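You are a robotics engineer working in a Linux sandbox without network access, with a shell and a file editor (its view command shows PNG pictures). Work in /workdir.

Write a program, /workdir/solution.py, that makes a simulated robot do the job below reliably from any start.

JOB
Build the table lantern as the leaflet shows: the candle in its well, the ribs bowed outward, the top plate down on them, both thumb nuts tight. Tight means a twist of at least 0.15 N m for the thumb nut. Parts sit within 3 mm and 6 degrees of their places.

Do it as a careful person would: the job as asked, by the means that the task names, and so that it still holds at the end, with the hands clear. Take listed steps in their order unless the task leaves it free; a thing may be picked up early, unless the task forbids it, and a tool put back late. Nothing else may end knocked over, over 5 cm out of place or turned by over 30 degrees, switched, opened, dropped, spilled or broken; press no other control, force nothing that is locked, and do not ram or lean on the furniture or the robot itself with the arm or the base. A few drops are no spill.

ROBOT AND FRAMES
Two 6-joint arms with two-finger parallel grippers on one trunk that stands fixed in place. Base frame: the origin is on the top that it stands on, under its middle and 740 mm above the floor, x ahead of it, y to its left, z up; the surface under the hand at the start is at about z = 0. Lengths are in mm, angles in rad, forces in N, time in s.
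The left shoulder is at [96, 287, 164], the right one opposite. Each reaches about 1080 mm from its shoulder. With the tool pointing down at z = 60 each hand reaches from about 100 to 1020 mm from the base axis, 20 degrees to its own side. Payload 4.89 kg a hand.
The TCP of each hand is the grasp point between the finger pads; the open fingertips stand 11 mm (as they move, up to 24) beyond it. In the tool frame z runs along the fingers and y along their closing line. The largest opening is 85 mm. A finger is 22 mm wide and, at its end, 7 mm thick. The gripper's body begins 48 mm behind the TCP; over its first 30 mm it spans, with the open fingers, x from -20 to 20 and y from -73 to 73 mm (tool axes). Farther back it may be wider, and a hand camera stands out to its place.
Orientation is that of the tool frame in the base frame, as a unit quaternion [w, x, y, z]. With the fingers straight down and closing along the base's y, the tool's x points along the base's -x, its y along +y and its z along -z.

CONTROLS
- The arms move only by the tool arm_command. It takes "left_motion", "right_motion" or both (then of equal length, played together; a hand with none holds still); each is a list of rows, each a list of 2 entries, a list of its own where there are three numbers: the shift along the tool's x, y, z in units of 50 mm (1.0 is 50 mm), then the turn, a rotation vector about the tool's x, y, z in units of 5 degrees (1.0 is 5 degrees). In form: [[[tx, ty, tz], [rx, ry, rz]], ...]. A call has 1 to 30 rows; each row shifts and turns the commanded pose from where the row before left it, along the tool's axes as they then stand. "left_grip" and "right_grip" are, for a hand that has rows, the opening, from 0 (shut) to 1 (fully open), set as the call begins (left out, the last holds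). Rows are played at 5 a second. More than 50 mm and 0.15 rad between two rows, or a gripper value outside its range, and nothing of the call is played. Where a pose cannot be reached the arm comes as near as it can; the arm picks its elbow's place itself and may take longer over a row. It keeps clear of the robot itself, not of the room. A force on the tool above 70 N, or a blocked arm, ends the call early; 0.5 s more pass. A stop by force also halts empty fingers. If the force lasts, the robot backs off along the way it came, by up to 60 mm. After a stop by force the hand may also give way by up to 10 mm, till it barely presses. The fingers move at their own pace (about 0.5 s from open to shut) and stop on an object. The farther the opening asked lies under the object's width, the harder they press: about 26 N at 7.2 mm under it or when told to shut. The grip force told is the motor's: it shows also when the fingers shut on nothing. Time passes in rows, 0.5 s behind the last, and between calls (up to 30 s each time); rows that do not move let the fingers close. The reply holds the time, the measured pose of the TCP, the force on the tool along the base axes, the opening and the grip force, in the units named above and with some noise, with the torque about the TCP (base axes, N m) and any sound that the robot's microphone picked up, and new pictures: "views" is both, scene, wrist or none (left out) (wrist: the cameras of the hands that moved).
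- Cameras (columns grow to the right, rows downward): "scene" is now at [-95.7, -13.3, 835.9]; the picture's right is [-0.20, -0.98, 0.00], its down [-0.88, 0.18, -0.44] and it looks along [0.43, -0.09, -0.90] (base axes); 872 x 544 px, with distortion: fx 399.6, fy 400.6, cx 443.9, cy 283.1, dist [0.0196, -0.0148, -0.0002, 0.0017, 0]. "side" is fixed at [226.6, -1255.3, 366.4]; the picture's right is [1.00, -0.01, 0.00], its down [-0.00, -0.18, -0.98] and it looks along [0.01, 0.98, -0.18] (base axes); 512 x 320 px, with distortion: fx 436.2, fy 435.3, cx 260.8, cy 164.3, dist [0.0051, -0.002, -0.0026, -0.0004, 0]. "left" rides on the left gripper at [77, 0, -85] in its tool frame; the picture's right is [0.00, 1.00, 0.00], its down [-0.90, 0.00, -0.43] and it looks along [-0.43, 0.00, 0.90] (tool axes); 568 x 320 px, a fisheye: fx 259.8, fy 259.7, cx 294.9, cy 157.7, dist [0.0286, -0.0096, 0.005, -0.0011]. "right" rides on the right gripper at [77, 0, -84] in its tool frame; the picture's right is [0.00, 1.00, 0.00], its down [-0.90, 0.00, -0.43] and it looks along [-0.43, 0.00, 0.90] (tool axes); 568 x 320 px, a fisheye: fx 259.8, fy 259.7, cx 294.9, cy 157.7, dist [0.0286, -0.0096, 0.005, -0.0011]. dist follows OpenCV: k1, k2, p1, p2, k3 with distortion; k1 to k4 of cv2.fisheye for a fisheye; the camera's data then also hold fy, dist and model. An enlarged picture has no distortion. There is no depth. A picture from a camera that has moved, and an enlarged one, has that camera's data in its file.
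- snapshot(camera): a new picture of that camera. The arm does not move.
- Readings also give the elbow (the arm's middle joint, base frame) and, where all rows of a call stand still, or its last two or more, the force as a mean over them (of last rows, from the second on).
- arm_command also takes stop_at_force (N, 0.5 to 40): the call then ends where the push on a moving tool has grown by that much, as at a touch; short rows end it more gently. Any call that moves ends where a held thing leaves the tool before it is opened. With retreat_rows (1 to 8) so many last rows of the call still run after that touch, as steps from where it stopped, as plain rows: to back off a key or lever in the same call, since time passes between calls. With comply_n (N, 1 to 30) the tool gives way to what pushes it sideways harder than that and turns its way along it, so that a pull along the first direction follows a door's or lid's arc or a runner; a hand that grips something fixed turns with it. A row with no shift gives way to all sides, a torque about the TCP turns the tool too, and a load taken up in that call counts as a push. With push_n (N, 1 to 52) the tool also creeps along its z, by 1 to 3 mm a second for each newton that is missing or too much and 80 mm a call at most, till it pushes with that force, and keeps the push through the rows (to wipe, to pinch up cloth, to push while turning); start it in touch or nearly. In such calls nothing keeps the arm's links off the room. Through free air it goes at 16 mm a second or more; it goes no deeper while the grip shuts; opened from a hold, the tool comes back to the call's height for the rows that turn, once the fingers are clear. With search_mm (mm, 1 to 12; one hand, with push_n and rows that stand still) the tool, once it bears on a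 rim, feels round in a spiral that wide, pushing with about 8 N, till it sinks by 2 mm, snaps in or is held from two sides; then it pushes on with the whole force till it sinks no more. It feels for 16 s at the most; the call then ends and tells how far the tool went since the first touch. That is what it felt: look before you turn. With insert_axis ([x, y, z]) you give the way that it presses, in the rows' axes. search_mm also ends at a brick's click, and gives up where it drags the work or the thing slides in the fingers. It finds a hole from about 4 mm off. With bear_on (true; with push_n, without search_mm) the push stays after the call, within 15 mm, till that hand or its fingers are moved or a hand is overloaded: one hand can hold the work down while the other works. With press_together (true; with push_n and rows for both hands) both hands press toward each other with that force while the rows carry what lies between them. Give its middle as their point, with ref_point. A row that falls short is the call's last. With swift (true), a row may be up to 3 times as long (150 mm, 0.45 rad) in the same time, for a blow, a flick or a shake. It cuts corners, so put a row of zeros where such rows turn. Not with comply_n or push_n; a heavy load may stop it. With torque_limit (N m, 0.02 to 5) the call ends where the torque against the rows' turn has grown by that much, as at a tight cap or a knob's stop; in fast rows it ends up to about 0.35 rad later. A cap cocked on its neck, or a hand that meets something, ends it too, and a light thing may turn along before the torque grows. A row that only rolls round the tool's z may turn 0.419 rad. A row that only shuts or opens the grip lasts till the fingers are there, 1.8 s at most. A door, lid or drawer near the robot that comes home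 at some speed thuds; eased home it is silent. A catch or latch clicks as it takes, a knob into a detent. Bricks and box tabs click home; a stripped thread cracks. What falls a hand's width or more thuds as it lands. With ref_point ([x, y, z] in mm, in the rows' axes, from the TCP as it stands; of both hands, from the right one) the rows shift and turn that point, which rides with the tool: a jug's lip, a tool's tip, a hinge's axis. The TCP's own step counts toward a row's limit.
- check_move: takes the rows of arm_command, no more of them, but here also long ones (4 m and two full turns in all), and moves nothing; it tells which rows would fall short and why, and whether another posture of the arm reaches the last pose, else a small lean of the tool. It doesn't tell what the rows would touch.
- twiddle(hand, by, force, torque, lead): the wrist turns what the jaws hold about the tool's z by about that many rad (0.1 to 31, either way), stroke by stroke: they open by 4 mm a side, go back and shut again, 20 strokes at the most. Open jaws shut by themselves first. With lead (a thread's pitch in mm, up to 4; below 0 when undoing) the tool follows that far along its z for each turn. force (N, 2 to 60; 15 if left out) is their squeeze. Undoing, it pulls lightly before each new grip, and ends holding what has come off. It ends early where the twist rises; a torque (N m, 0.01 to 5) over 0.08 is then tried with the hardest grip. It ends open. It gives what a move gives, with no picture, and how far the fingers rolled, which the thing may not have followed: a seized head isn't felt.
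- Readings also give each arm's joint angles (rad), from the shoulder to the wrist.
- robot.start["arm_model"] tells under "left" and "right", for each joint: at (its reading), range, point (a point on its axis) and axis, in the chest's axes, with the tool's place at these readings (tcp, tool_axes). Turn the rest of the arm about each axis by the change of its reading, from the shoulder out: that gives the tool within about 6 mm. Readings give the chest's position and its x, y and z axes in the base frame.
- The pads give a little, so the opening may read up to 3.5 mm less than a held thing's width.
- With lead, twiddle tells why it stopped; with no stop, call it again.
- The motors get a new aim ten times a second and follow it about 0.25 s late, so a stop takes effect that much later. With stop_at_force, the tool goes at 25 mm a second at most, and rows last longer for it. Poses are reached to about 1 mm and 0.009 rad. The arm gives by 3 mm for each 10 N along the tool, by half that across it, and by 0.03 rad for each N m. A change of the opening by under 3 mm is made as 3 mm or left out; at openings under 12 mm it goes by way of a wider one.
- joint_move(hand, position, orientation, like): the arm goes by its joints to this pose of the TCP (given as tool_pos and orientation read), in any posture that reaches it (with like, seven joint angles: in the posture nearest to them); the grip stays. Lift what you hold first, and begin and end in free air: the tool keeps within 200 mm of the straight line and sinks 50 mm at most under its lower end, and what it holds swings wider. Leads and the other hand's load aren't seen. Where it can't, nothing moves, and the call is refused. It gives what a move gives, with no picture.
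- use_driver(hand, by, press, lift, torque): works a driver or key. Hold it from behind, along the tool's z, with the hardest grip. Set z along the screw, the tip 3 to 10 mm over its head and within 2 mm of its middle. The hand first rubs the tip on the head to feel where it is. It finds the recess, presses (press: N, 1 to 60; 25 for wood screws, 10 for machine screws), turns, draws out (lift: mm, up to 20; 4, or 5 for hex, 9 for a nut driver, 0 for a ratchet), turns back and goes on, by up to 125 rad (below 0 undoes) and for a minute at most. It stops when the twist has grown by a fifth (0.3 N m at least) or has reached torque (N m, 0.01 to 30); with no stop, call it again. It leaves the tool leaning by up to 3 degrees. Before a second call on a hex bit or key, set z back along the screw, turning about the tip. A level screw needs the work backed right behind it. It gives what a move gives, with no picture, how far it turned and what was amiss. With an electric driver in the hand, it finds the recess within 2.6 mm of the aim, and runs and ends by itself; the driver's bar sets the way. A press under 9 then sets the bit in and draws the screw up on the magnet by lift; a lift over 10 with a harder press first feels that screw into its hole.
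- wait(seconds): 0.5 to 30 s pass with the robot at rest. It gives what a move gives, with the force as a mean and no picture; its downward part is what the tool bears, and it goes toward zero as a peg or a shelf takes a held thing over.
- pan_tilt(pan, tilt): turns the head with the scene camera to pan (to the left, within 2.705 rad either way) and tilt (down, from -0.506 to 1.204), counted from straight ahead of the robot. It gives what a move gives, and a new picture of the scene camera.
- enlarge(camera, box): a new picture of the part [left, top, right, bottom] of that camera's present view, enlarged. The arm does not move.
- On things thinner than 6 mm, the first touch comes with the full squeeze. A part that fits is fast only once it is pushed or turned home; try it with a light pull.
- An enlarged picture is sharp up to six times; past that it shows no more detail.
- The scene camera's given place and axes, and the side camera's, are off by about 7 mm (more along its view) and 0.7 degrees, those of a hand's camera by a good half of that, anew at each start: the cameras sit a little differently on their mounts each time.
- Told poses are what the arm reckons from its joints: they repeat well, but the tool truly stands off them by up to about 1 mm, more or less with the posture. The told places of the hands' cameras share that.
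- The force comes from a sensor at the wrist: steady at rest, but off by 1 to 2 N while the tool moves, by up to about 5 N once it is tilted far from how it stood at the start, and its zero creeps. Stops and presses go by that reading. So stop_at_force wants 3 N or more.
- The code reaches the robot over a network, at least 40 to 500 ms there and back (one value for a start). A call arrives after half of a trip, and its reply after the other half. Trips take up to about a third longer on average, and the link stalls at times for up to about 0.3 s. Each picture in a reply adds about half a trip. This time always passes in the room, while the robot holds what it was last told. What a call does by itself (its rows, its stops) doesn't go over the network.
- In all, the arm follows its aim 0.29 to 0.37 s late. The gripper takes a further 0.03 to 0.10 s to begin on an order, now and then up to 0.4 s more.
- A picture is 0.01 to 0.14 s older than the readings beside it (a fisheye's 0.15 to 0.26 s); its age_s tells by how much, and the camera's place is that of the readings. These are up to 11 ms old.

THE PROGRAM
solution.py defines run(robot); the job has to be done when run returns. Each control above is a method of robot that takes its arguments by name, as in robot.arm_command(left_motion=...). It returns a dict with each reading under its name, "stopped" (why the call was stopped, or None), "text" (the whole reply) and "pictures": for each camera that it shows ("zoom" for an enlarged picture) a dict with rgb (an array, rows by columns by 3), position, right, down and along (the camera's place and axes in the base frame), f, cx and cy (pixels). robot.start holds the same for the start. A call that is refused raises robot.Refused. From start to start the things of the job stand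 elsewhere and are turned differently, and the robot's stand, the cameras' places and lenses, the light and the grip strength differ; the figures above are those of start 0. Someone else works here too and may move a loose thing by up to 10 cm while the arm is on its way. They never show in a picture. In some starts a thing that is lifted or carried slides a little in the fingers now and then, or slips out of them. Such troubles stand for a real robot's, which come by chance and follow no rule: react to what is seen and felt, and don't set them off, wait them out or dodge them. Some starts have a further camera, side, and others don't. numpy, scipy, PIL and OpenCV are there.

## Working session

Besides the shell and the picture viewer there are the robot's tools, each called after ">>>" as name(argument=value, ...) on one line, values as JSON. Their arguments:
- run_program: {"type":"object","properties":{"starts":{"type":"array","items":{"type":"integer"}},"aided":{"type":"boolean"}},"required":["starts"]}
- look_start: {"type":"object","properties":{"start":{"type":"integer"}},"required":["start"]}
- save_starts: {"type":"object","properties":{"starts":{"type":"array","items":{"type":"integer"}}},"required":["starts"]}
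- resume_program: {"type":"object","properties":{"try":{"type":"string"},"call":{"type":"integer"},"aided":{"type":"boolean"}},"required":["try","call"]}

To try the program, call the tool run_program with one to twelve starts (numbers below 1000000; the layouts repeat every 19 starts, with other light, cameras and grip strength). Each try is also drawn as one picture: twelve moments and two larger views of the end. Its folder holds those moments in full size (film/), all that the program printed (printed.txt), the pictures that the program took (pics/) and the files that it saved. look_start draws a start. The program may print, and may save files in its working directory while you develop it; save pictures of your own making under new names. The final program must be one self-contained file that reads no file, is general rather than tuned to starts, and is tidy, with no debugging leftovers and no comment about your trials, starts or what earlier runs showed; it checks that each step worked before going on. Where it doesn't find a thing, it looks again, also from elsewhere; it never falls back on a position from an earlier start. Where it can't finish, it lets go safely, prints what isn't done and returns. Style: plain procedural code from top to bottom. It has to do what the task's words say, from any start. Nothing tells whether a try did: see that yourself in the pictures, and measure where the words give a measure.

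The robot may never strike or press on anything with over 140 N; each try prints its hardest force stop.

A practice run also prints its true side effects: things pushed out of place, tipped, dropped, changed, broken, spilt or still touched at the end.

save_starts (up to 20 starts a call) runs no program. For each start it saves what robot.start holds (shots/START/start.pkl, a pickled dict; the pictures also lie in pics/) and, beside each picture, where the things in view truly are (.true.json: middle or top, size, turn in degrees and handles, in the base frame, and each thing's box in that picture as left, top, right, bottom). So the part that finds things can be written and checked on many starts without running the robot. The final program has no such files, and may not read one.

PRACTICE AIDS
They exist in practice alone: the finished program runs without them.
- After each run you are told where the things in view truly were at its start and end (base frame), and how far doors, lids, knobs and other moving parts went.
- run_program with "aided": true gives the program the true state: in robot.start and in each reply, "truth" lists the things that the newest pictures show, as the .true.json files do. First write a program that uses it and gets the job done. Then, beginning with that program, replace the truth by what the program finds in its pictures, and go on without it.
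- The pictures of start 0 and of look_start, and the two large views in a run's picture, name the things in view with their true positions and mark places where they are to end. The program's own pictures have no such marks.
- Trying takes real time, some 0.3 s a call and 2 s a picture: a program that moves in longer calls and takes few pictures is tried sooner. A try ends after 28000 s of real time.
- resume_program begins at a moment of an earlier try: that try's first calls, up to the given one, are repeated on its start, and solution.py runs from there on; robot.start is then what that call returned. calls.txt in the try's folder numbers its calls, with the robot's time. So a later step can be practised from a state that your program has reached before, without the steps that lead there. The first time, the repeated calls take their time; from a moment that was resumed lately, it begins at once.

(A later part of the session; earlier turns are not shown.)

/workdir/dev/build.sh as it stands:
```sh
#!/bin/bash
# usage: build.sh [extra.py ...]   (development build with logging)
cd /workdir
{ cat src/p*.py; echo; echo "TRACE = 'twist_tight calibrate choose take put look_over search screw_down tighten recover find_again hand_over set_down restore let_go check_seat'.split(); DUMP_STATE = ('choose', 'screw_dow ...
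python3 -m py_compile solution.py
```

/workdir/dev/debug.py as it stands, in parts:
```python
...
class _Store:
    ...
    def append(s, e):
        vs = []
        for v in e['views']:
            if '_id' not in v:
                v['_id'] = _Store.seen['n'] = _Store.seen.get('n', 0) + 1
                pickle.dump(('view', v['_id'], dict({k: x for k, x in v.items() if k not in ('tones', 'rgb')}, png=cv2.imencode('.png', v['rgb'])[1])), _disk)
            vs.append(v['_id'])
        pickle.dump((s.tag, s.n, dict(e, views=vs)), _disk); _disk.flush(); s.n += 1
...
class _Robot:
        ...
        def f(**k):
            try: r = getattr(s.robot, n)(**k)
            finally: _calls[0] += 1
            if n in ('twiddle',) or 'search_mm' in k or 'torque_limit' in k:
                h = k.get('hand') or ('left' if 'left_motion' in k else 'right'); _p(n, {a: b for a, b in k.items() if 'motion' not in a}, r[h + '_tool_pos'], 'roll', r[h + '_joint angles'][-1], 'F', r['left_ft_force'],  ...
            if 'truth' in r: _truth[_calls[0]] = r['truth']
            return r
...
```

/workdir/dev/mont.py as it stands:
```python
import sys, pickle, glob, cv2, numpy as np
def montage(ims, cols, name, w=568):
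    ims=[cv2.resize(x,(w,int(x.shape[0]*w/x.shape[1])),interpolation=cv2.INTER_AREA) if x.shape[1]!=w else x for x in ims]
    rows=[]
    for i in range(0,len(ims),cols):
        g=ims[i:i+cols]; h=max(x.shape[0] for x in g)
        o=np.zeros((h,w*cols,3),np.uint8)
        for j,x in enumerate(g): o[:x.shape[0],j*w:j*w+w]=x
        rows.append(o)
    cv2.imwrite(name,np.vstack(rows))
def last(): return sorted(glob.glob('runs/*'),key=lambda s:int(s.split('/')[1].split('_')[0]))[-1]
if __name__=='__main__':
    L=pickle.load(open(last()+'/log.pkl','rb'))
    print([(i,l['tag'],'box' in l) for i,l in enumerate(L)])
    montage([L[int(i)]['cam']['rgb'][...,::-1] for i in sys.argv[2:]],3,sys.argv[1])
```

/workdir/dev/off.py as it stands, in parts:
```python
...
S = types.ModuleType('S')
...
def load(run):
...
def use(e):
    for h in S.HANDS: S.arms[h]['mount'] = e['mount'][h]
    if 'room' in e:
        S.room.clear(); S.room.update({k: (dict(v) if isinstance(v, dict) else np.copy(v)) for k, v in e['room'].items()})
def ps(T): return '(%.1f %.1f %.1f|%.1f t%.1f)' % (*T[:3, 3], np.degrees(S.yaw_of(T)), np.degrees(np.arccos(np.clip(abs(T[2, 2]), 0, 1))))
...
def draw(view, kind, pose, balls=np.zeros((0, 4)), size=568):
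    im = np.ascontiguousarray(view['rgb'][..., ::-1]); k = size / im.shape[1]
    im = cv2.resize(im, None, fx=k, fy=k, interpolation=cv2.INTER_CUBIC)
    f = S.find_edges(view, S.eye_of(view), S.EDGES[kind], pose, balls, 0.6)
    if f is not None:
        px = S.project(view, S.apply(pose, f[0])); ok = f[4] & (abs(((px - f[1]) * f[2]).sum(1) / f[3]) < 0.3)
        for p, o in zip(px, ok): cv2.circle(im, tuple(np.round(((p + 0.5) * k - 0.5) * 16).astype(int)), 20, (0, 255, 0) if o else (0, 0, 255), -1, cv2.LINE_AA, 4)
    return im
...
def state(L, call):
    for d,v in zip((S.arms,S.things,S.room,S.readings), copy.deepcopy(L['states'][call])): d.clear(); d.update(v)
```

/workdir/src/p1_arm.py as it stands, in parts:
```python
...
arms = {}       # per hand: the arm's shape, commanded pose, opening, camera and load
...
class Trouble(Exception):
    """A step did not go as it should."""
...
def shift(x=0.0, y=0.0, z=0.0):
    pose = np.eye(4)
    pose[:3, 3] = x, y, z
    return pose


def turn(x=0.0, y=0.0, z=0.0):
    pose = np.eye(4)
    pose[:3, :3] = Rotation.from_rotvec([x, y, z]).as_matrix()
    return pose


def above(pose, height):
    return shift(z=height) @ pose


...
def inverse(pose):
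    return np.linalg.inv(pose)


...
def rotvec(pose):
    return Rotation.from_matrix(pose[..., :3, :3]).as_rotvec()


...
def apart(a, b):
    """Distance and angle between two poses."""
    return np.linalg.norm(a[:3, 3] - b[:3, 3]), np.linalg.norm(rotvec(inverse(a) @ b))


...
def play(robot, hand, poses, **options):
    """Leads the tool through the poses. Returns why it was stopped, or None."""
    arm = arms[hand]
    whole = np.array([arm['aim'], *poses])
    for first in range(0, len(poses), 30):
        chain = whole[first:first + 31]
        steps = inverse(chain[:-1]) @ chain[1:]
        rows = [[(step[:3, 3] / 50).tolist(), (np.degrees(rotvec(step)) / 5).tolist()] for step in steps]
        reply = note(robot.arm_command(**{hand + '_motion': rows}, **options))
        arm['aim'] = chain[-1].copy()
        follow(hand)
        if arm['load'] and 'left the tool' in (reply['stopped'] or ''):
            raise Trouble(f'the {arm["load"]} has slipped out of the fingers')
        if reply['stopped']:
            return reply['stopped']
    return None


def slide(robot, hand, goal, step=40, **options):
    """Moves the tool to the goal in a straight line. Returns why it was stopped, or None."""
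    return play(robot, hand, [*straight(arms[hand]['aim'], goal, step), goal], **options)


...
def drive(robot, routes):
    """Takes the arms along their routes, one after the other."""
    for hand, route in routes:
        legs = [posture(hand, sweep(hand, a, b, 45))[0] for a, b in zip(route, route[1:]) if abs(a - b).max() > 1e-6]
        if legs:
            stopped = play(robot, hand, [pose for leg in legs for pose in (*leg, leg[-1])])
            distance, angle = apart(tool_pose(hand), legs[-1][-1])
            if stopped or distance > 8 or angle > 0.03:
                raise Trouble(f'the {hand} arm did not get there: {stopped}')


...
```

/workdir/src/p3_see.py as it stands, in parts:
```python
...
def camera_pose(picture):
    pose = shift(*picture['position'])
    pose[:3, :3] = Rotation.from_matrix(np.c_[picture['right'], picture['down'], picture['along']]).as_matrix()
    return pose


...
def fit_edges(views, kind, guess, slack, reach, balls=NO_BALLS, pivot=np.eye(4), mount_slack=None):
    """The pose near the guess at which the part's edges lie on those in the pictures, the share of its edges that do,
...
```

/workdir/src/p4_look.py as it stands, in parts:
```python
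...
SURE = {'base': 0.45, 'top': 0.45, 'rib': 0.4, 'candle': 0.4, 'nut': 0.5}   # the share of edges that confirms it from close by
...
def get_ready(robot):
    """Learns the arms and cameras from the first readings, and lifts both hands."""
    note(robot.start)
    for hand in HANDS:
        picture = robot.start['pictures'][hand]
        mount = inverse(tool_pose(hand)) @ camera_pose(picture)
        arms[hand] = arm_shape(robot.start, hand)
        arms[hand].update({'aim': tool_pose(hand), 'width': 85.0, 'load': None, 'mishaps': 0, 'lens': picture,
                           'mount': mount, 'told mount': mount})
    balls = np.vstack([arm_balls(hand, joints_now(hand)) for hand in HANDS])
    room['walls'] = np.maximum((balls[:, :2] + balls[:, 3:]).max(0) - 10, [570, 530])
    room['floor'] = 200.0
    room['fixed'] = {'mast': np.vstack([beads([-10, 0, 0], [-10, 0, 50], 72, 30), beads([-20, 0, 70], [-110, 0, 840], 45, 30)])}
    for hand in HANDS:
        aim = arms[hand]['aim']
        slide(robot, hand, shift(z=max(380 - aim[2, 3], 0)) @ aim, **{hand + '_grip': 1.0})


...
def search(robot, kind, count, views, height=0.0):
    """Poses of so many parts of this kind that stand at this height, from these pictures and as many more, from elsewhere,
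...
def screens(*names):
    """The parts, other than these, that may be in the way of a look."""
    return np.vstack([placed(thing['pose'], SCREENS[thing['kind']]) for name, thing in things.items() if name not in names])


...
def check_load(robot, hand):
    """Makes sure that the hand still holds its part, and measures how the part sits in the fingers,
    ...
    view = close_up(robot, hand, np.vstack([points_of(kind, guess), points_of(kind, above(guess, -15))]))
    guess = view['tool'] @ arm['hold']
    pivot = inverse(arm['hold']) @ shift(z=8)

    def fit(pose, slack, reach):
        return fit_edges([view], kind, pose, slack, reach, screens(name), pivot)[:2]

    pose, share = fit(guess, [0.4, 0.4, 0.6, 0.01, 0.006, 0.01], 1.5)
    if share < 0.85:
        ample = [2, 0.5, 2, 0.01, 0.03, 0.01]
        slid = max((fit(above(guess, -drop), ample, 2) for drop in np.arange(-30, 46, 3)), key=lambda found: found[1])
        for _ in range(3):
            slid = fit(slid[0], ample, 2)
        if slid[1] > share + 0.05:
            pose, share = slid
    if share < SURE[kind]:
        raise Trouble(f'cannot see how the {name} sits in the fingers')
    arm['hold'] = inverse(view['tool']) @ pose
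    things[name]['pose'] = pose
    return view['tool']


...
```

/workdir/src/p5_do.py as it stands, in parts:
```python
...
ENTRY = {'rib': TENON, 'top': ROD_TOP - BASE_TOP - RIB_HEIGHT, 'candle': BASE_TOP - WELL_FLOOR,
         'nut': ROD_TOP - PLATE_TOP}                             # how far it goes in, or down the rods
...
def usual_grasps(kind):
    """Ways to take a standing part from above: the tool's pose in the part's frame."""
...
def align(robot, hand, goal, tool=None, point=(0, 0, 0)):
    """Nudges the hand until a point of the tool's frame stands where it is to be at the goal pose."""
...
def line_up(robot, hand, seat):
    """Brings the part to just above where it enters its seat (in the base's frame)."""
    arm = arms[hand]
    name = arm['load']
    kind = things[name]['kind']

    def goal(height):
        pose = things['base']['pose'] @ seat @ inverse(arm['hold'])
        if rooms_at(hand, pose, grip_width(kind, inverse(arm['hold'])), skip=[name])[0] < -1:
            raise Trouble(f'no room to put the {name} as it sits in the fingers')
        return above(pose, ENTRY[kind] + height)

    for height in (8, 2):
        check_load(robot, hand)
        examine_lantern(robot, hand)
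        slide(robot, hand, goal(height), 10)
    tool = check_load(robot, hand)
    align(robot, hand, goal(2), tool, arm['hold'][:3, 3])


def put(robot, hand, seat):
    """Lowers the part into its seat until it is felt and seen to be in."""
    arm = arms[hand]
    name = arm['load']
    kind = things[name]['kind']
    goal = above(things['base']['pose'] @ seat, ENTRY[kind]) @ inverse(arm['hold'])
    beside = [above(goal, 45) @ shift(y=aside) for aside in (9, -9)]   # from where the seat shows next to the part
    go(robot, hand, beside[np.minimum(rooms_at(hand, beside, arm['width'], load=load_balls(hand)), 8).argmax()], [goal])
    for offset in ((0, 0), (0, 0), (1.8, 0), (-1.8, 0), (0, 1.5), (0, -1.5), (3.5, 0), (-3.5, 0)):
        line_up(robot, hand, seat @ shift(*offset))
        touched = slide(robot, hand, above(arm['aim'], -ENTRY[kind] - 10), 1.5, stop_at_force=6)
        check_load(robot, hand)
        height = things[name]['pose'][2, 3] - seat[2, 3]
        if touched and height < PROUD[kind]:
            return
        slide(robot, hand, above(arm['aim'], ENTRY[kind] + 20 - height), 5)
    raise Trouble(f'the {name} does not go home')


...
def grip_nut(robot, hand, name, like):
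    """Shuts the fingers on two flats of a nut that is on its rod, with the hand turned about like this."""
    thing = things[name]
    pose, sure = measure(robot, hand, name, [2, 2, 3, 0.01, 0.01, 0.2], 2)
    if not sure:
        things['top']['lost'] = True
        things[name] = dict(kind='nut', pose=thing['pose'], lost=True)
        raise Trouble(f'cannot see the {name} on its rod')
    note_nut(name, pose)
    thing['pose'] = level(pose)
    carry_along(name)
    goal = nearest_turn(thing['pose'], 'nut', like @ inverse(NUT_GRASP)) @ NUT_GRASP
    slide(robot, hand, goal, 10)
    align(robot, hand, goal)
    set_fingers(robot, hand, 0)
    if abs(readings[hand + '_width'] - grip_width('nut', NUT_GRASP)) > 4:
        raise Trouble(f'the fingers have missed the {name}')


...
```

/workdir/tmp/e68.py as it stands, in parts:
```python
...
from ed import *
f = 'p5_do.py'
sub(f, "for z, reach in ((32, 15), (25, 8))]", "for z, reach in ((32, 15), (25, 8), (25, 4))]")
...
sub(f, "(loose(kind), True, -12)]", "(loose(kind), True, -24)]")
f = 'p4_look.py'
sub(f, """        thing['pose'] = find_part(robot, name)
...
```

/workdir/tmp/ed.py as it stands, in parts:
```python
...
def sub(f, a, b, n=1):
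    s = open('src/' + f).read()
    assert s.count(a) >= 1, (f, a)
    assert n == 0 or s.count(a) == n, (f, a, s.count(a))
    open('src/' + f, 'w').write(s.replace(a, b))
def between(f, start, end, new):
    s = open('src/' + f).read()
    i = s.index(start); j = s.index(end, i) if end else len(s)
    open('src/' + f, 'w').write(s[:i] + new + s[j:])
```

```bash
cd /workdir && cat runs/068_start1003/pics/090_zoom.json; echo; cat runs/068_start1003/pics/043_left.json; echo; cat runs/068_start1003/pics/000_left.json; ls runs/069_start1003; grep -n "rib" runs/069_start1003/log.txt | head -40
```

```text
{"position": [297.5, 58.5, 264.7], "right": [0.1719, -0.9852, 0.0025], "down": [-0.8885, -0.154, 0.4324], "along": [-0.4255, -0.0765, -0.9017], "f": 740.9, "cx": 281.8, "cy": 227.5, "age_s": 0.218}
{"position": [359.1, 158.7, 344.3], "right": [0.0673, -0.9977, 0.002], "down": [-0.9002, -0.0599, 0.4313], "along": [-0.4302, -0.0308, -0.9022], "f": 259.8, "cx": 294.9, "cy": 157.7, "fy": 259.7, "dist": [0.0286, -0.0096, 0.005, -0.0011], "model": "fisheye", "age_s": 0.239}
{"position": [388.5, 433.9, 335.2], "right": [-0.0008, 1.0, -0.0011], "down": [0.9026, 0.0012, 0.4303], "along": [0.4303, -0.0007, -0.9026], "f": 259.8, "cx": 294.9, "cy": 157.7, "fy": 259.7, "dist": [0.0286, -0.0096, 0.005, -0.0011], "model": "fisheye", "age_s": 0.221}calls.txt
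film
film.png
log.pkl
log.stream
log.txt
pics
printed.txt
solution.py
28:  37   46 search  rib 6 [13] 18.00
29:  37   46  spot#5 rib 13
65:  64   99 choose rib [(41.6 24.0 18.0|30.0 t0.0) (0.0 48.0 18.0|90.0 t0.0) (-41.6 24.0 18.0|150.0 t0.0)] 0
66:  64   99  -> [left rib 5 (20.0 0.0 105.0|180.0 t0.0)]
67:  64   99 take  left rib 5 (20.0 0.0 105.0|180.0 t0.0)
68:  67  107  fit#24 rib 0.83 (319.8 -70.0 17.9|-90.1 t0.1) [-1.05  0.33 -0.13] [-0.03 -0.07  0.28]
70:  71  112   load#25 rib 0.93 (first 0.93) (319.8 -70.1 17.9|-90.2 t0.1) [ 0.12 -0.09  0.06] [-0.13 -0.   -0.06] 
72:  75  120   load#26 rib 0.94 (first 0.44) (237.4 47.1 68.6|-170.3 t2.8) [ 3.62  0.38 -6.33] [ 0.24 -2.56 -0.08] SLID
74:  78  123   load#28 rib 0.92 (first 0.92) (240.2 56.3 37.6|-170.2 t0.3) [-0.01 -0.02  0.01] [-0.01  0.02  0.  ] 
76:  81  125   load#30 rib 0.91 (first 0.91) (240.2 56.3 31.4|-170.2 t0.3) [-0.01  0.02 -0.01] [ 0.01  0.01 -0.01] 
78:  85  130   load#31 rib 0.92 (first 0.92) (239.6 57.0 17.7|-170.3 t0.2) [-0.01 -0.3   0.04] [-0.2   0.01 -0.07] 
80:  88  134 check_seat  left rib 5
82:  90  134  fit#33 rib 0.84 (239.3 57.0 17.3|-170.3 t0.2) [ 0.26 -0.02 -0.37] [ 0.02 -0.02 -0.04]
83:  90  134 choose rib [(41.6 24.0 18.0|30.0 t0.0) (-41.6 24.0 18.0|150.0 t0.0)] 0
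84:  90  134  -> [left rib 6 (20.0 0.0 105.0|180.0 t0.0)]
85:  90  134 take  left rib 6 (20.0 0.0 105.0|180.0 t0.0)
86:  93  140  fit#34 rib 0.80 (364.7 -70.0 17.9|-90.2 t0.1) [-0.16 -0.09 -0.1 ] [ 0.01 -0.07  0.52]
88:  98  146   load#35 rib 0.94 (first 0.94) (365.1 -69.9 17.8|-90.2 t0.1) [-0.27 -0.13 -0.08] [-0.11  0.13 -0.01] 
90: 102  155   load#36 rib 0.95 (first 0.48) (277.5 13.2 66.2|-110.2 t2.2) [ 3.53 -0.12 -7.45] [-0.08 -2.34  0.04] SLID
92: 105  158   load#38 rib 0.94 (first 0.94) (269.5 19.2 36.4|-110.2 t0.2) [-0.09  0.05  0.02] [ 0.02  0.06 -0.03] 
94: 108  159   load#40 rib 0.94 (first 0.94) (271.0 19.1 31.3|-110.2 t0.2) [-0.01 -0.12 -0.05] [-0.05  0.01  0.06] 
96: 111  164   load#41 rib 0.95 (first 0.95) (270.6 20.0 17.1|-110.2 t0.1) [-0.19  0.08  0.08] [ 0.04  0.11 -0.04] 
98: 114  168 check_seat  left rib 6
100: 116  168  fit#43 rib 0.86 (270.5 19.9 16.9|-110.3 t0.2) [ 0.17 -0.02 -0.21] [ 0.04  0.09 -0.04]
101: 116  168 choose rib [(41.6 24.0 18.0|30.0 t0.0)] 0
102: 116  168  -> [left rib 2 (20.0 0.0 105.0|180.0 t0.0)]
103: 116  168 take  left rib 2 (20.0 0.0 105.0|180.0 t0.0)
104: 119  172  fit#44 rib 0.82 (410.1 -69.9 17.8|-90.2 t0.1) [-0.04  0.03 -0.17] [ 0.09 -0.11 -0.66]
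106: 128  182   load#45 rib 0.96 (first 0.96) (409.9 -69.9 17.9|-90.3 t0.0) [-0.11 -0.09  0.11] [-0.09  0.09 -0.01] 
108: 131  187  TROUBLE the rib 2 has slipped out of the fingers
110: 133  190  find_again  rib 2
125: 147  232   made out#46 rib 2 0.77 (467.9 -78.5 3.2|-157.7 t89.8) axis [ 0.38 -0.93  0.  ]
126: 147  232 choose rib [(41.6 24.0 18.0|30.0 t0.0)] 0
127: 147  232  -> [left rib 2 (14.8 -22.3 45.1|-177.5 t89.6)]
128: 147  232 take  left rib 2 (14.8 -22.3 45.1|-177.5 t89.6)
129: 150  247  fit#47 rib 0.78 (468.4 -78.5 3.1|-158.1 t89.8) [-0.47  0.08  0.13] [-0.06  0.37  0.  ]
131: 154  253   load#48 rib 0.78 (first 0.74) (467.9 -78.2 2.9|-157.7 t89.9) [ 0.75  0.23 -0.42] [-0.18 -0.46 -0.12] 
133: 158  264   load#49 rib 0.65 (first 0.20) (395.9 -192.1 87.1|-179.1 t48.3) [ 0.38 -0.37 -1.65] [-3.56 -0.86  0.56] 
134: 162  276  fit#50 rib 0.54 (394.9 -190.4 87.1|-178.7 t48.2) [ 1.03 -1.23 -1.27] [ 0.01 -0.26  0.22]
135: 162  276  fit#51 rib 0.54 (394.8 -190.4 87.2|-178.7 t48.3) [ 0.07 -0.01  0.04] [-0.01 -0.04  0.03]
```

```bash
cd /workdir && cat > dev/t47.py <<'EOF'
import sys, json; sys.path.insert(0, 'dev')
from off import *
L = load('069_start1003')
state(L, 64)
hand = 'left'
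def view_of(n):
    p = json.load(open(f'runs/068_start1003/pics/{n:03d}_zoom.json'))
    p['rgb'] = cv2.imread(f'runs/068_start1003/pics/{n:03d}_zoom.png')[..., ::-1].copy()
    tool = S.camera_pose(p) @ S.inverse(S.arms[hand]['told mount'])
    return dict(p, hand=hand, tool=tool, width=5.0, bodies=S.NO_BALLS, model=None, fy=p['f'])
name = 'rib 5'
hold = S.inverse(S.usual_grasps('rib')[0])
pivot = S.inverse(hold) @ S.shift(z=8)
ims = []
for n in (84, 90, 93, 97, 105):
    view = view_of(n)
    guess = view['tool'] @ hold
    fit = lambda pose, slack, reach: S.fit_edges([view], 'rib', pose, slack, reach, S.screens(name), pivot)[:2]
    pose, share = fit(guess, [0.4, 0.4, 0.6, 0.01, 0.006, 0.01], 1.5)
    print(n, ps(view['tool']), 'first %.2f' % share)
    ample = [2, 0.5, 2, 0.01, 0.03, 0.01]
    best = None
    for tilt in (0, -0.05, -0.1, -0.15, 0.05):
        t = time.time()
        r = [fit(S.above(guess, -drop) @ S.shift(z=0) @ pivot @ S.turn(y=tilt) @ S.inverse(pivot), ample, 2) for drop in np.arange(-30, 46, 3)]
        print('  tilt', tilt, ' '.join('%2d' % (100 * s) for p, s in r), '%.1fs' % (time.time() - t))
        b = max(r, key=lambda f: f[1])
        for _ in range(3): b = fit(b[0], ample, 2)
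        d = S.inverse(guess) @ b[0]
        print('       -> %.2f' % b[1], d[:3, 3], np.degrees(S.rotvec(d)))
        if best is None or b[1] > best[1]: best = b
    ims.append(draw(view, 'rib', best[0], S.screens(name), 400))
cv2.imwrite('tmp/a.png', montage(ims, 3) if 0 else np.hstack([cv2.resize(i, (400, 400)) for i in ims]))
EOF
python3 dev/t47.py
```

```text
84 (364.8 -90.3 124.2|90.1 t0.2) first 0.95
  tilt 0 48 47 51 64 66 60 60 66 65 94 95 95 94 87 88 77 70 56 46 43 37 39 32 32 31 33 1.5s
       -> 0.95 [-0.05 -0.23 -1.5 ] [-0.19  0.36 -0.14]
  tilt -0.05 60 60 61 63 61 56 48 52 54 89 94 95 87 50 49 48 55 63 54 53 44 39 36 36 23 26 1.5s
       -> 0.95 [-0.05 -0.23 -1.49] [-0.19  0.36 -0.15]
  tilt -0.1 65 58 61 57 54 43 34 30 61 60 80 22 42 47 27 32 22 28 17 20 21 21 25 38 36 36 1.6s
       -> 0.95 [-0.16 -0.24 -0.94] [-0.2   0.18 -0.09]
  tilt -0.15 53 66 57 45 33 31 35 53 52 54 30 10 10  7 11 17 18 18 16 19 23 20 27 23 28 30 1.4s
       -> 0.59 [13.54 -0.23 25.29] [-0.37 -7.92 -0.23]
  tilt 0.05 41 54 57 64 73 69 63 67 65 69 69 94 84 80 75 72 61 45 26 25 21 23 22 36 33 28 1.8s
       -> 0.95 [-0.04 -0.23 -1.51] [-0.19  0.37 -0.15]
90 (221.4 45.2 180.8|9.9 t0.2) first 0.26
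  tilt 0 49 45 45 47 45 49 46 35 33 28 27 30 26 31 31 30 29 31 33 29 41 38 41 39 26 30 1.5s
       -> 0.49 [ 1.8  -0.41 16.08] [-0.3  -0.17 -0.13]
  tilt -0.05 35 51 50 47 50 51 38 37 39 40 39 34 32 28 29 30 30 32 32 39 59 52 52 43 47 46 1.5s
       -> 0.88 [ 14.4    0.26 -30.29] [ 0.09 -8.27 -0.16]
  tilt -0.1 28 33 33 35 50 32 39 36 32 34 36 32 32 32 33 31 35 39 49 88 87 76 50 49 49 44 1.5s
       -> 0.89 [ 13.93   0.24 -28.49] [ 0.08 -8.55 -0.25]
  tilt -0.15 41 44 24 28 33 27 28 31 27 28 37 21 21 33 33 32 34 93 93 88 87 63 54 54 51 48 1.6s
       -> 0.97 [ 13.7    0.23 -27.59] [ 0.07 -8.71 -0.33]
  tilt 0.05 48 43 42 43 41 44 42 32 32 31 26 26 26 22 26 30 30 36 34 35 32 35 32 36 34 31 1.5s
       -> 0.52 [-2.06 -0.61 30.45] [-0.39  1.03 -0.14]
93 (222.6 51.4 136.4|9.9 t1.3) first 0.24
  tilt 0 38 32 27 34 32 29 28 31 29 26 23 38 37 41 34 39 37 34 27 18 33 34 24 25 26 27 1.4s
       -> 0.40 [ 2.23  0.9  -8.12] [ 0.45 -0.98 -0.44]
  tilt -0.05 39 33 31 32 31 28 27 32 31 38 56 51 46 45 43 34 40 42 22 41 41 27 29 30 30 37 1.4s
       -> 0.57 [ 6.15  0.79 -1.52] [ 0.45 -5.32 -0.47]
  tilt -0.1 40 36 37 31 32 34 49 52 49 83 56 75 71 55 50 40 41 37 42 46 31 31 31 33 39 39 1.3s
       -> 0.82 [16.22  1.04 -2.48] [ 0.57 -9.32 -0.25]
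  tilt -0.15 31 35 32 30 33 46 46 48 44 83 82 79 77 71 47 43 34 52 45 31 31 32 39 39 40 37 1.5s
       -> 0.83 [16.22  1.04 -2.46] [ 0.57 -9.32 -0.25]
  tilt 0.05 40 36 27 30 26 24 24 24 27 26 27 32 35 42 40 38 40 36 30 23 24 30 30 21 22 21 1.4s
       -> 0.43 [-7.67  0.72 -7.52] [ 0.41  3.6  -0.23]
97 (220.8 54.0 102.3|9.6 t0.9) first 0.24
  tilt 0 44 24 24 22 25 30 29 32 27 37 37 36 30 43 40 40 43 29 27 30 28 41 43 40 31 36 1.5s
       -> 0.44 [-0.75  0.29 31.76] [ 0.41  1.36 -0.08]
  tilt -0.05 30 27 27 22 26 32 35 36 38 36 39 37 32 34 36 35 30 32 32 33 47 49 38 35 41 36 1.5s
       -> 0.45 [  4.08   1.72 -33.12] [ 0.95 -2.07  0.19]
  tilt -0.1 34 29 27 32 32 39 40 39 36 39 39 32 34 40 33 34 34 38 44 40 38 45 38 40 48 44 1.5s
       -> 0.46 [  9.49   1.84 -42.67] [ 0.92 -5.42  0.21]
  tilt -0.15 41 39 31 34 36 37 36 46 43 40 39 46 46 32 29 34 32 42 36 38 47 49 50 37 34 37 1.3s
       -> 0.47 [ 15.26   1.86 -39.28] [ 0.96 -8.57  0.08]
  tilt 0.05 48 30 26 24 19 21 25 23 23 28 28 26 27 27 29 25 41 39 38 39 40 30 37 36 34 35 1.1s
       -> 0.51 [-9.64  0.12 31.93] [ 0.33  5.53 -0.11]
105 (220.4 51.6 101.6|10.5 t4.4) first 0.23
  tilt 0 42 25 22 19 21 20 22 22 24 34 33 32 30 27 36 43 46 37 27 32 37 35 39 36 32 37 1.7s
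       -> 0.47 [  2.33   0.87 -11.29] [0.67 3.82 0.43]
  tilt -0.05 25 22 20 20 21 27 31 28 34 37 40 38 39 44 38 40 30 30 33 42 39 45 45 42 38 38 1.7s
       -> 0.45 [  6.43   1.29 -33.99] [ 0.79 -2.93  0.24]
  tilt -0.1 28 26 28 31 33 33 36 44 44 37 36 36 35 39 42 33 36 36 36 39 36 38 45 35 37 51 1.6s
       -> 0.55 [ 12.24   1.44 -45.15] [ 0.78 -5.94  0.29]
  tilt -0.15 28 24 26 29 35 36 42 42 43 43 39 36 37 33 30 32 38 36 39 37 37 44 28 57 52 42 1.4s
       -> 0.55 [ 17.96   1.43 -42.  ] [ 0.78 -9.04  0.34]
  tilt 0.05 47 28 28 23 18 21 25 24 24 24 28 27 25 27 39 41 41 44 42 31 40 39 34 40 42 38 1.8s
       -> 0.49 [-8.02 -0.12 32.54] [ 0.15  4.06 -0.19]
```

```bash
cd /workdir && grep " play " runs/0[456]*/log.txt | grep -v stop_at_force | sed 's/runs.//; s/.log.txt//' | tr -s ' ' | cut -c1-260 | tail -40
```

```text
(no output)
```

```bash
cd /workdir && grep -h " play " runs/0[456]*/log.txt | wc -l; grep -h " play " runs/0[456]*/log.txt | sed 's/.* w [0-9.-]* *//' | sed 's/[0-9.]\+/N/g' | sort | uniq -c; grep -h "TROUBLE" runs/0[456]*/log.txt | sed 's/.*TROUBLE//; s/[0-9.]\+/N/g' | sort | uniq -c | sort -rn
```

```text
2130
   1024 
    448 stopped in row N (left hand): the force on the tool changed by as much as was asked; the commanded pose now lies on the row's line, as far along as t
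     67 stopped in row N (left hand): the force on the tool changed by as much as was asked; the commanded pose now lies on the row's line, as far along as th
    497 stopped in row N (right hand): the force on the tool changed by as much as was asked; the commanded pose now lies on the row's line, as far along as 
     94 stopped in row N (right hand): the force on the tool changed by as much as was asked; the commanded pose now lies on the row's line, as far along as t
     78  dropped
     62  cannot find the nut N
     46  cannot find the candle
     31  neither hand can get at the nut
     29  neither hand can get at the candle
     23  the base is not where it was
     23  nowhere to set the rib N down
     19  the rib N is not where it was
     19  the rib N has slipped out of the fingers
     15  neither hand can get at the nut N
     12  the left arm has no free way
     12  no room to take the nut N
     11  the nut N is not where it was
     10  cannot find every rib
      6  the right hand cannot look at the base
      5  the nut N has slipped out of the fingers
      4  the rib N does not go home
      4  the candle is not in the fingers
      4  cannot see the nut N on its rod
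      3  the top is not in the fingers
      3  the nut N is not in the fingers
      3  the hands cannot meet to pass the rib N
      3  the candle has slipped out of the fingers
      3  cannot see how the rib N sits in the fingers
      2  the rib N does not sit right
      1  the top has slipped out of the fingers
      1  the right arm has no free way
      1  the nut N does not sit right
      1  the left arm did not get there: None
      1  the fingers met something on the way to the nut N
      1  no room to take the rib N
      1  no room to put the rib N as it sits in the fingers
      1  no room to put the nut N as it sits in the fingers
```

```bash
cd /workdir && cat > tmp/e70.py <<'EOF'
import sys; sys.path.insert(0, 'tmp')
from ed import *
sub('p1_arm.py', '''    """Leads the tool through the poses. Returns why it was stopped, or None."""''',
 '''    """Leads the tool through the poses. Where it is to feel for a touch, returns why it was stopped, or None."""''')
sub('p1_arm.py', '''        if reply['stopped']:
            return reply['stopped']
    return None
''', '''        if reply['stopped'] and 'stop_at_force' not in options:
            raise Trouble(f'the {hand} arm was held up: {reply["stopped"]}')
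        if reply['stopped']:
            return reply['stopped']
    return None
''')
sub('p1_arm.py', '''    """Moves the tool to the goal in a straight line. Returns why it was stopped, or None."""''',
 '''    """Like play, along a straight line to the goal."""''')
sub('p1_arm.py', '''            stopped = play(robot, hand, [pose for leg in legs for pose in (*leg, leg[-1])])
''', '''            play(robot, hand, [pose for leg in legs for pose in (*leg, leg[-1])])
''')
sub('p1_arm.py', '''            if stopped or distance > 8 or angle > 0.03:
                raise Trouble(f'the {hand} arm did not get there: {stopped}')
''', '''            if distance > 8 or angle > 0.03:
                raise Trouble(f'the {hand} arm did not get there')
''')
sub('p4_look.py', '''@ aim, **{hand + '_grip': 1.0})''', '''@ aim, stop_at_force=20, **{hand + '_grip': 1.0})''')
between('p4_look.py', '''    if share < 0.85:
        ample''', '''    if share < SURE[kind]:
        raise Trouble(f'cannot see how''', '''    ample = [2, 0.5, 2, 0.01, 0.03, 0.01]
    for swing in (0, -0.08, 0.08, -0.16, 0.16):   # as it slides, it may swing about the closing line
        if share < (0.78 if swing else 0.85):
            swung = guess @ pivot @ turn(y=swing) @ inverse(pivot)
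            slid = max((fit(above(swung, -drop), ample, 2) for drop in np.arange(-30, 46, 3)), key=lambda found: found[1])
            for _ in range(3):
                slid = fit(slid[0], ample, 2)
            if slid[1] > max(share + 0.05, 0.55):
                pose, share = slid
''')
sub('p5_do.py', '''        slide(robot, hand, goal(height), 10)
''', '''        if slide(robot, hand, goal(height), 10, stop_at_force=10):
            raise Trouble(f'the {name} has met something above its seat')
''')
sub('p5_do.py', '''above(arm['aim'], ENTRY[kind] + 20 - height), 5)''', '''above(arm['aim'], max(ENTRY[kind] + 20 - height, 10)), 5)''')
EOF
python3 tmp/e70.py && cat > dev/t48.py <<'EOF'
import sys, re; sys.path.insert(0, 'dev')
from off import *
from multiprocessing import Pool
def one(run):
    L = load(run); out = []
    for line in open(f'runs/{run}/log.txt'):
        m = re.search(r'load#(\d+) (\w+) ([\d.]+) \(first ([\d.]+)', line)
        if not m or float(m[3]) >= 0.79: continue
        e = L['fits'][int(m[1])]; use(e)
        kind, guess, (balls, pivot) = e['kind'], e['r'][0], e['a']
        fit = lambda pose, slack, reach: S.fit_edges(e['views'], kind, pose, slack, reach, balls, pivot)[:2]
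        pose, share = fit(guess, [0.4, 0.4, 0.6, 0.01, 0.006, 0.01], 1.5); first = share
        ample = [2, 0.5, 2, 0.01, 0.03, 0.01]; alts = []
        for swing in (0, -0.08, 0.08, -0.16, 0.16):
            if share < (0.78 if swing else 0.85):
                swung = guess @ pivot @ S.turn(y=swing) @ S.inverse(pivot)
                slid = max((fit(S.above(swung, -drop), ample, 2) for drop in np.arange(-30, 46, 3)), key=lambda found: found[1])
                for _ in range(3): slid = fit(slid[0], ample, 2)
                dist, ang = S.apart(slid[0], guess)
                if dist > 2: alts.append('%.2f' % slid[1])
                if slid[1] > max(share + 0.05, 0.55): pose, share = slid
        dist, ang = S.apart(pose, guess)
        out.append(f'{run} #{m[1]} {kind} {m[3]} first {first:.2f} new {share:.2f} moved {dist:.1f} {np.degrees(ang):.1f} alts {" ".join(alts)}')
    return out
runs = sorted(r.split('/')[-2] for r in glob.glob('runs/06[679]*/log.pkl'))
with Pool(4) as p:
    for out in p.imap(one, runs):
        for l in out: print(l, flush=True)
EOF
nproc; free -g | head -2; OMP_NUM_THREADS=1 timeout 560 python3 dev/t48.py
```

```text
2
               total        used        free      shared  buff/cache   available
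Mem:               3           0           3           0           0           3
066_start179 #16 candle 0.77 first 0.77 new 0.77 moved 0.0 0.0 alts 0.50
066_start179 #18 candle 0.76 first 0.73 new 0.73 moved 0.0 0.0 alts 0.51 0.40
066_start179 #20 candle 0.77 first 0.77 new 0.77 moved 0.1 0.0 alts 0.50
066_start179 #21 candle 0.63 first 0.62 new 0.62 moved 0.0 0.0 alts 0.58 0.49 0.43
066_start179 #86 top 0.70 first 0.69 new 0.69 moved 0.0 0.0 alts 
066_start179 #88 top 0.69 first 0.63 new 0.63 moved 0.0 0.1 alts 0.22
066_start179 #90 top 0.69 first 0.67 new 0.67 moved 0.1 0.1 alts 0.21
066_start179 #91 top 0.72 first 0.70 new 0.70 moved 0.1 0.1 alts 0.35
066_start180 #15 candle 0.78 first 0.78 new 0.78 moved 0.0 0.0 alts 
066_start180 #16 candle 0.77 first 0.77 new 0.77 moved 0.0 0.0 alts 0.51
066_start180 #21 candle 0.65 first 0.64 new 0.64 moved 0.0 0.0 alts 0.64 0.56
066_start181 #24 candle 0.74 first 0.74 new 0.74 moved 0.1 0.1 alts 0.73 0.73 0.45
066_start182 #21 candle 0.71 first 0.69 new 0.69 moved 0.0 0.0 alts 0.50 0.36
066_start183 #21 candle 0.68 first 0.67 new 0.67 moved 0.0 0.0 alts 0.48 0.34
066_start184 #15 candle 0.76 first 0.75 new 0.75 moved 0.1 0.0 alts 
066_start184 #21 candle 0.76 first 0.74 new 0.74 moved 0.0 0.0 alts 0.51
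066_start185 #24 candle 0.78 first 0.78 new 0.78 moved 0.0 0.0 alts 0.49 0.45
066_start185 #91 top 0.77 first 0.77 new 0.77 moved 0.0 0.0 alts 
066_start185 #93 top 0.78 first 0.78 new 0.78 moved 0.0 0.0 alts 
066_start187 #18 candle 0.77 first 0.77 new 0.77 moved 0.1 0.1 alts 0.43
066_start187 #23 candle 0.74 first 0.75 new 0.75 moved 0.0 0.0 alts 0.44
066_start189 #21 candle 0.66 first 0.65 new 0.65 moved 0.0 0.0 alts 0.51 0.42 0.42
066_start190 #21 candle 0.74 first 0.73 new 0.73 moved 0.0 0.0 alts 0.46
066_start190 #86 top 0.75 first 0.74 new 0.74 moved 0.0 0.1 alts 
066_start190 #88 top 0.73 first 0.73 new 0.73 moved 0.0 0.0 alts 0.16
066_start190 #90 top 0.76 first 0.73 new 0.73 moved 0.0 0.0 alts 0.40
066_start191 #18 candle 0.74 first 0.72 new 0.72 moved 0.0 0.0 alts 
066_start191 #30 candle 0.66 first 0.64 new 0.64 moved 0.1 0.0 alts 0.51 0.36
066_start191 #97 top 0.73 first 0.73 new 0.73 moved 0.1 0.0 alts 0.32
066_start191 #99 top 0.73 first 0.73 new 0.73 moved 0.0 0.0 alts 
067_start193 #21 candle 0.68 first 0.67 new 0.67 moved 0.0 0.0 alts 0.41 0.42
067_start193 #78 rib 0.66 first 0.64 new 0.64 moved 0.3 0.2 alts 
067_start193 #96 top 0.74 first 0.73 new 0.73 moved 0.0 0.0 alts 0.14
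067_start194 #18 candle 0.72 first 0.71 new 0.71 moved 0.1 0.1 alts 0.32
067_start194 #27 candle 0.71 first 0.69 new 0.69 moved 0.0 0.0 alts 0.65 0.50 0.47
067_start194 #64 rib 0.77 first 0.76 new 0.76 moved 0.2 0.1 alts 
067_start195 #16 candle 0.73 first 0.71 new 0.71 moved 0.0 0.0 alts 0.42 0.41
067_start195 #18 candle 0.75 first 0.74 new 0.74 moved 0.0 0.0 alts 0.45
067_start195 #20 candle 0.73 first 0.73 new 0.73 moved 0.1 0.0 alts 0.43 0.44
067_start195 #21 candle 0.63 first 0.64 new 0.64 moved 0.0 0.0 alts 0.59 0.45
067_start195 #45 rib 0.78 first 0.78 new 0.78 moved 0.0 0.1 alts 
067_start195 #95 top 0.78 first 0.77 new 0.77 moved 0.1 0.1 alts 
067_start195 #100 top 0.78 first 0.77 new 0.77 moved 0.0 0.0 alts 
067_start195 #130 nut 0.75 first 0.74 new 0.74 moved 0.0 0.0 alts 0.70 0.70 0.48 0.42
067_start196 #18 candle 0.78 first 0.77 new 0.77 moved 0.0 0.0 alts 0.42
067_start196 #45 candle 0.71 first 0.71 new 0.71 moved 0.0 0.0 alts 0.49 0.45
067_start196 #93 rib 0.72 first 0.72 new 0.72 moved 0.1 0.1 alts 
067_start196 #151 nut 0.70 first 0.70 new 0.70 moved 0.1 0.0 alts 0.66
067_start197 #24 candle 0.77 first 0.76 new 0.76 moved 0.1 0.0 alts 0.49 0.37
067_start197 #62 rib 0.62 first 0.62 new 0.62 moved 0.0 0.1 alts 0.27
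067_start197 #63 rib 0.70 first 0.69 new 0.69 moved 0.0 0.0 alts 
067_start197 #105 top 0.74 first 0.73 new 0.73 moved 0.0 0.0 alts 
067_start198 #27 candle 0.73 first 0.72 new 0.72 moved 0.0 0.0 alts 0.67 0.64 0.52
067_start198 #37 rib 0.76 first 0.73 new 0.73 moved 0.1 0.1 alts 
067_start198 #118 top 0.77 first 0.73 new 0.73 moved 0.1 0.1 alts 0.14
067_start198 #129 top 0.78 first 0.75 new 0.75 moved 0.0 0.0 alts 
067_start198 #131 top 0.78 first 0.77 new 0.77 moved 0.0 0.0 alts 
067_start200 #21 candle 0.72 first 0.70 new 0.70 moved 0.1 0.1 alts 0.49 0.50
067_start200 #78 rib 0.77 first 0.73 new 0.73 moved 0.4 0.2 alts 
067_start200 #95 top 0.72 first 0.70 new 0.70 moved 0.0 0.0 alts 0.30
067_start200 #99 top 0.78 first 0.77 new 0.77 moved 0.0 0.0 alts 0.34
067_start200 #100 top 0.77 first 0.78 new 0.78 moved 0.0 0.0 alts 0.29 0.26
067_start201 #18 candle 0.76 first 0.68 new 0.74 moved 1.2 0.7 alts 0.45
067_start201 #24 candle 0.77 first 0.77 new 0.77 moved 0.1 0.0 alts 0.51
067_start201 #30 candle 0.66 first 0.64 new 0.64 moved 0.1 0.0 alts 0.45 0.41
067_start201 #58 rib 0.76 first 0.75 new 0.75 moved 0.2 0.1 alts 
069_start1003 #21 candle 0.61 first 0.59 new 0.59 moved 0.1 0.0 alts 0.63 0.50 0.38
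069_start1003 #48 rib 0.78 first 0.76 new 0.76 moved 0.1 0.1 alts 
069_start1003 #49 rib 0.65 first 0.64 new 0.64 moved 0.0 0.1 alts 
069_start1003 #52 rib 0.74 first 0.75 new 0.75 moved 0.1 0.1 alts 0.71 0.74 0.71 0.35 0.44
069_start1003 #83 rib 0.75 first 0.73 new 0.73 moved 0.2 0.1 alts 
069_start1003 #84 rib 0.76 first 0.75 new 0.75 moved 0.0 0.0 alts 0.79
069_start1003 #107 top 0.78 first 0.74 new 0.74 moved 0.1 0.0 alts 
069_start1005 #21 candle 0.69 first 0.67 new 0.67 moved 0.0 0.0 alts 0.64 0.53 0.41
069_start1005 #86 top 0.76 first 0.73 new 0.73 moved 0.0 0.0 alts 
069_start1005 #88 top 0.77 first 0.78 new 0.78 moved 0.0 0.0 alts 
069_start1005 #90 top 0.77 first 0.76 new 0.76 moved 0.0 0.0 alts 0.18
```

```bash
cd /workdir && cat > tmp/e71.py <<'EOF'
import sys; sys.path.insert(0, 'tmp')
from ed import *
between('p4_look.py', '''    pose, share = fit(guess, [0.4, 0.4, 0.6''', '''    if share < SURE[kind]:
        raise Trouble(f'cannot see how''', '''    pose, share = best = fit(guess, [0.4, 0.4, 0.6, 0.01, 0.006, 0.01], 1.5)
    ample = [2, 0.5, 2, 0.01, 0.03, 0.01]
    for swing in (0, -0.08, 0.08, -0.16, 0.16):   # as it slides, it may swing about the closing line
        if best[1] < (0.78 if swing else 0.85):
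            swung = guess @ pivot @ turn(y=swing) @ inverse(pivot)
            slid = max((fit(above(swung, -drop), ample, 2) for drop in np.arange(-30, 46, 3)), key=lambda found: found[1])
            for _ in range(3):
                slid = fit(slid[0], ample, 2)
            best = max(best, slid, key=lambda found: found[1])
    if best[1] > max(share + (0.05 if apart(best[0], pose)[0] < 4 else 0.15), 0.55):
        pose, share = best
''')
EOF
python3 tmp/e71.py && sed -n '/^def check_load/,/^# ---/p' src/p4_look.py && cat dev/x10.py dev/x29.py
```

```text
def check_load(robot, hand):
    """Makes sure that the hand still holds its part, and measures how the part sits in the fingers,
    in which it may have slid. Returns the tool's pose as the picture tells it."""
    arm = arms[hand]
    name = arm['load']
    kind = things[name]['kind']
    if not holds(hand):
        raise Trouble(f'the {name} is not in the fingers')
    guess = tool_pose(hand) @ arm['hold']
    view = close_up(robot, hand, np.vstack([points_of(kind, guess), points_of(kind, above(guess, -15))]))
    guess = view['tool'] @ arm['hold']
    pivot = inverse(arm['hold']) @ shift(z=8)

    def fit(pose, slack, reach):
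        return fit_edges([view], kind, pose, slack, reach, screens(name), pivot)[:2]

    pose, share = best = fit(guess, [0.4, 0.4, 0.6, 0.01, 0.006, 0.01], 1.5)
    ample = [2, 0.5, 2, 0.01, 0.03, 0.01]
    for swing in (0, -0.08, 0.08, -0.16, 0.16):   # as it slides, it may swing about the closing line
        if best[1] < (0.78 if swing else 0.85):
            swung = guess @ pivot @ turn(y=swing) @ inverse(pivot)
            slid = max((fit(above(swung, -drop), ample, 2) for drop in np.arange(-30, 46, 3)), key=lambda found: found[1])
            for _ in range(3):
                slid = fit(slid[0], ample, 2)
            best = max(best, slid, key=lambda found: found[1])
    if best[1] > max(share + (0.05 if apart(best[0], pose)[0] < 4 else 0.15), 0.55):
        pose, share = best
    if share < SURE[kind]:
        raise Trouble(f'cannot see how the {name} sits in the fingers')
    arm['hold'] = inverse(view['tool']) @ pose
    things[name]['pose'] = pose
    return view['tool']


# ---------------------------------------------------------------- finding a part again

# development only: lets the part fall on purpose, to exercise the recovery
_plan_drops = []
_put0 = put
def put(robot, hand, seat):
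    arm = arms[hand]; name = arm['load']; kind = things[name]['kind']
    done = sum(t['kind'] == kind and 'seat' in t for t in things.values())
    for d in _plan_drops:
        if d[0] == kind and done >= d[1]:
            _plan_drops.remove(d)
            goal = above(things['base']['pose'] @ seat, ENTRY[kind]) @ inverse(arm['hold'])
            for k in range(60):
                if d[2] == 'over': g = shift(*dice.normal(size=2) * 6, dice.uniform(20, 60)) @ goal
                else:
                    u = dice.uniform(0.1, 0.7); g = arm['aim'].copy(); g[:2, 3] += u * (goal - g)[:2, 3] + dice.normal(size=2) * 15; g[2, 3] += dice.uniform(0, 130)
                routes = rooms_at(hand, g, arm['width'], load=load_balls(hand))[0] > 2 and plan(hand, g)
                if routes: break
            drive(robot, routes)
            _p('DROP', name, d[2], _ps(things[name]['pose'])); print('DROP', name, d[2])
            set_fingers(robot, hand, arm['width'] + 7)
            set_fingers(robot, hand, arm['width'] + 4)
            things[name]['lost'] = True; arm['load'] = None
            raise Trouble('dropped')
    return _put0(robot, hand, seat)
_run0 = run
def run(robot):
    global dice
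    dice = np.random.default_rng(int(abs(robot.start['left_tool_pos'][0] + robot.start['pictures']['left']['rgb'].sum())))
    _plan_drops[:] = DROPS()
    _run0(robot)
def DROPS(): return [('candle', 0, 'way'), ('nut', 0, 'way'), ('nut', 1, 'way' if dice.random() < 0.6 else 'over')]
def DROPS():
    where = lambda p: 'over' if dice.random() < p else 'way'
    return [('rib', int(dice.integers(0, 6)), where(0.6)), ('top', 0, where(0.6)), [('candle', 0, where(0.3)), ('nut', int(dice.integers(2)), 'way')][dice.integers(2)]]
```

```bash
cd /workdir && cat > tmp/e72.py <<'EOF'
import sys; sys.path.insert(0, 'tmp')
from ed import *
sub('p5_do.py', '''    slide(robot, hand, goal, 10)
    align(robot, hand, goal)
''', '''    if slide(robot, hand, goal, 10, stop_at_force=15):
        raise Trouble(f'the fingers met something on the way to the {name}')
    align(robot, hand, goal)
''')
EOF
python3 tmp/e72.py && cat > dev/t49.py <<'EOF'
import sys, json; sys.path.insert(0, 'dev')
from off import *
L = load('069_start1003')
state(L, 64)
hand = 'left'
def view_of(n):
    p = json.load(open(f'runs/068_start1003/pics/{n:03d}_zoom.json'))
    p['rgb'] = cv2.imread(f'runs/068_start1003/pics/{n:03d}_zoom.png')[..., ::-1].copy()
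    tool = S.camera_pose(p) @ S.inverse(S.arms[hand]['told mount'])
    return dict(p, hand=hand, tool=tool, width=5.0, bodies=S.NO_BALLS, model=None, fy=p['f'])
hold = S.inverse(S.usual_grasps('rib')[0])
S.holds = lambda hand: True
for n in (84, 90, 93):
    view = view_of(n)
    S.arms[hand].update(load='rib 5', hold=hold)
    S.close_up = lambda *a: view
    S.tool_pose = lambda h: view['tool']
    t = time.time()
    try: S.check_load(None, hand)
    except S.Trouble as e: print(e)
    d = S.inverse(hold) @ S.arms[hand]['hold']
    print(n, d[:3, 3], np.degrees(S.rotvec(d)), '%.1f s' % (time.time() - t))
EOF
python3 dev/t49.py; dev/build.sh
```

```text
84 [-0.25 -0.23 -0.42] [-0.2   0.05 -0.07] 0.1 s
90 [ 14.08   0.24 -29.07] [ 0.07 -8.46 -0.22] 3.1 s
93 [16.21  1.04 -2.44] [ 0.57 -9.33 -0.25] 6.7 s
```

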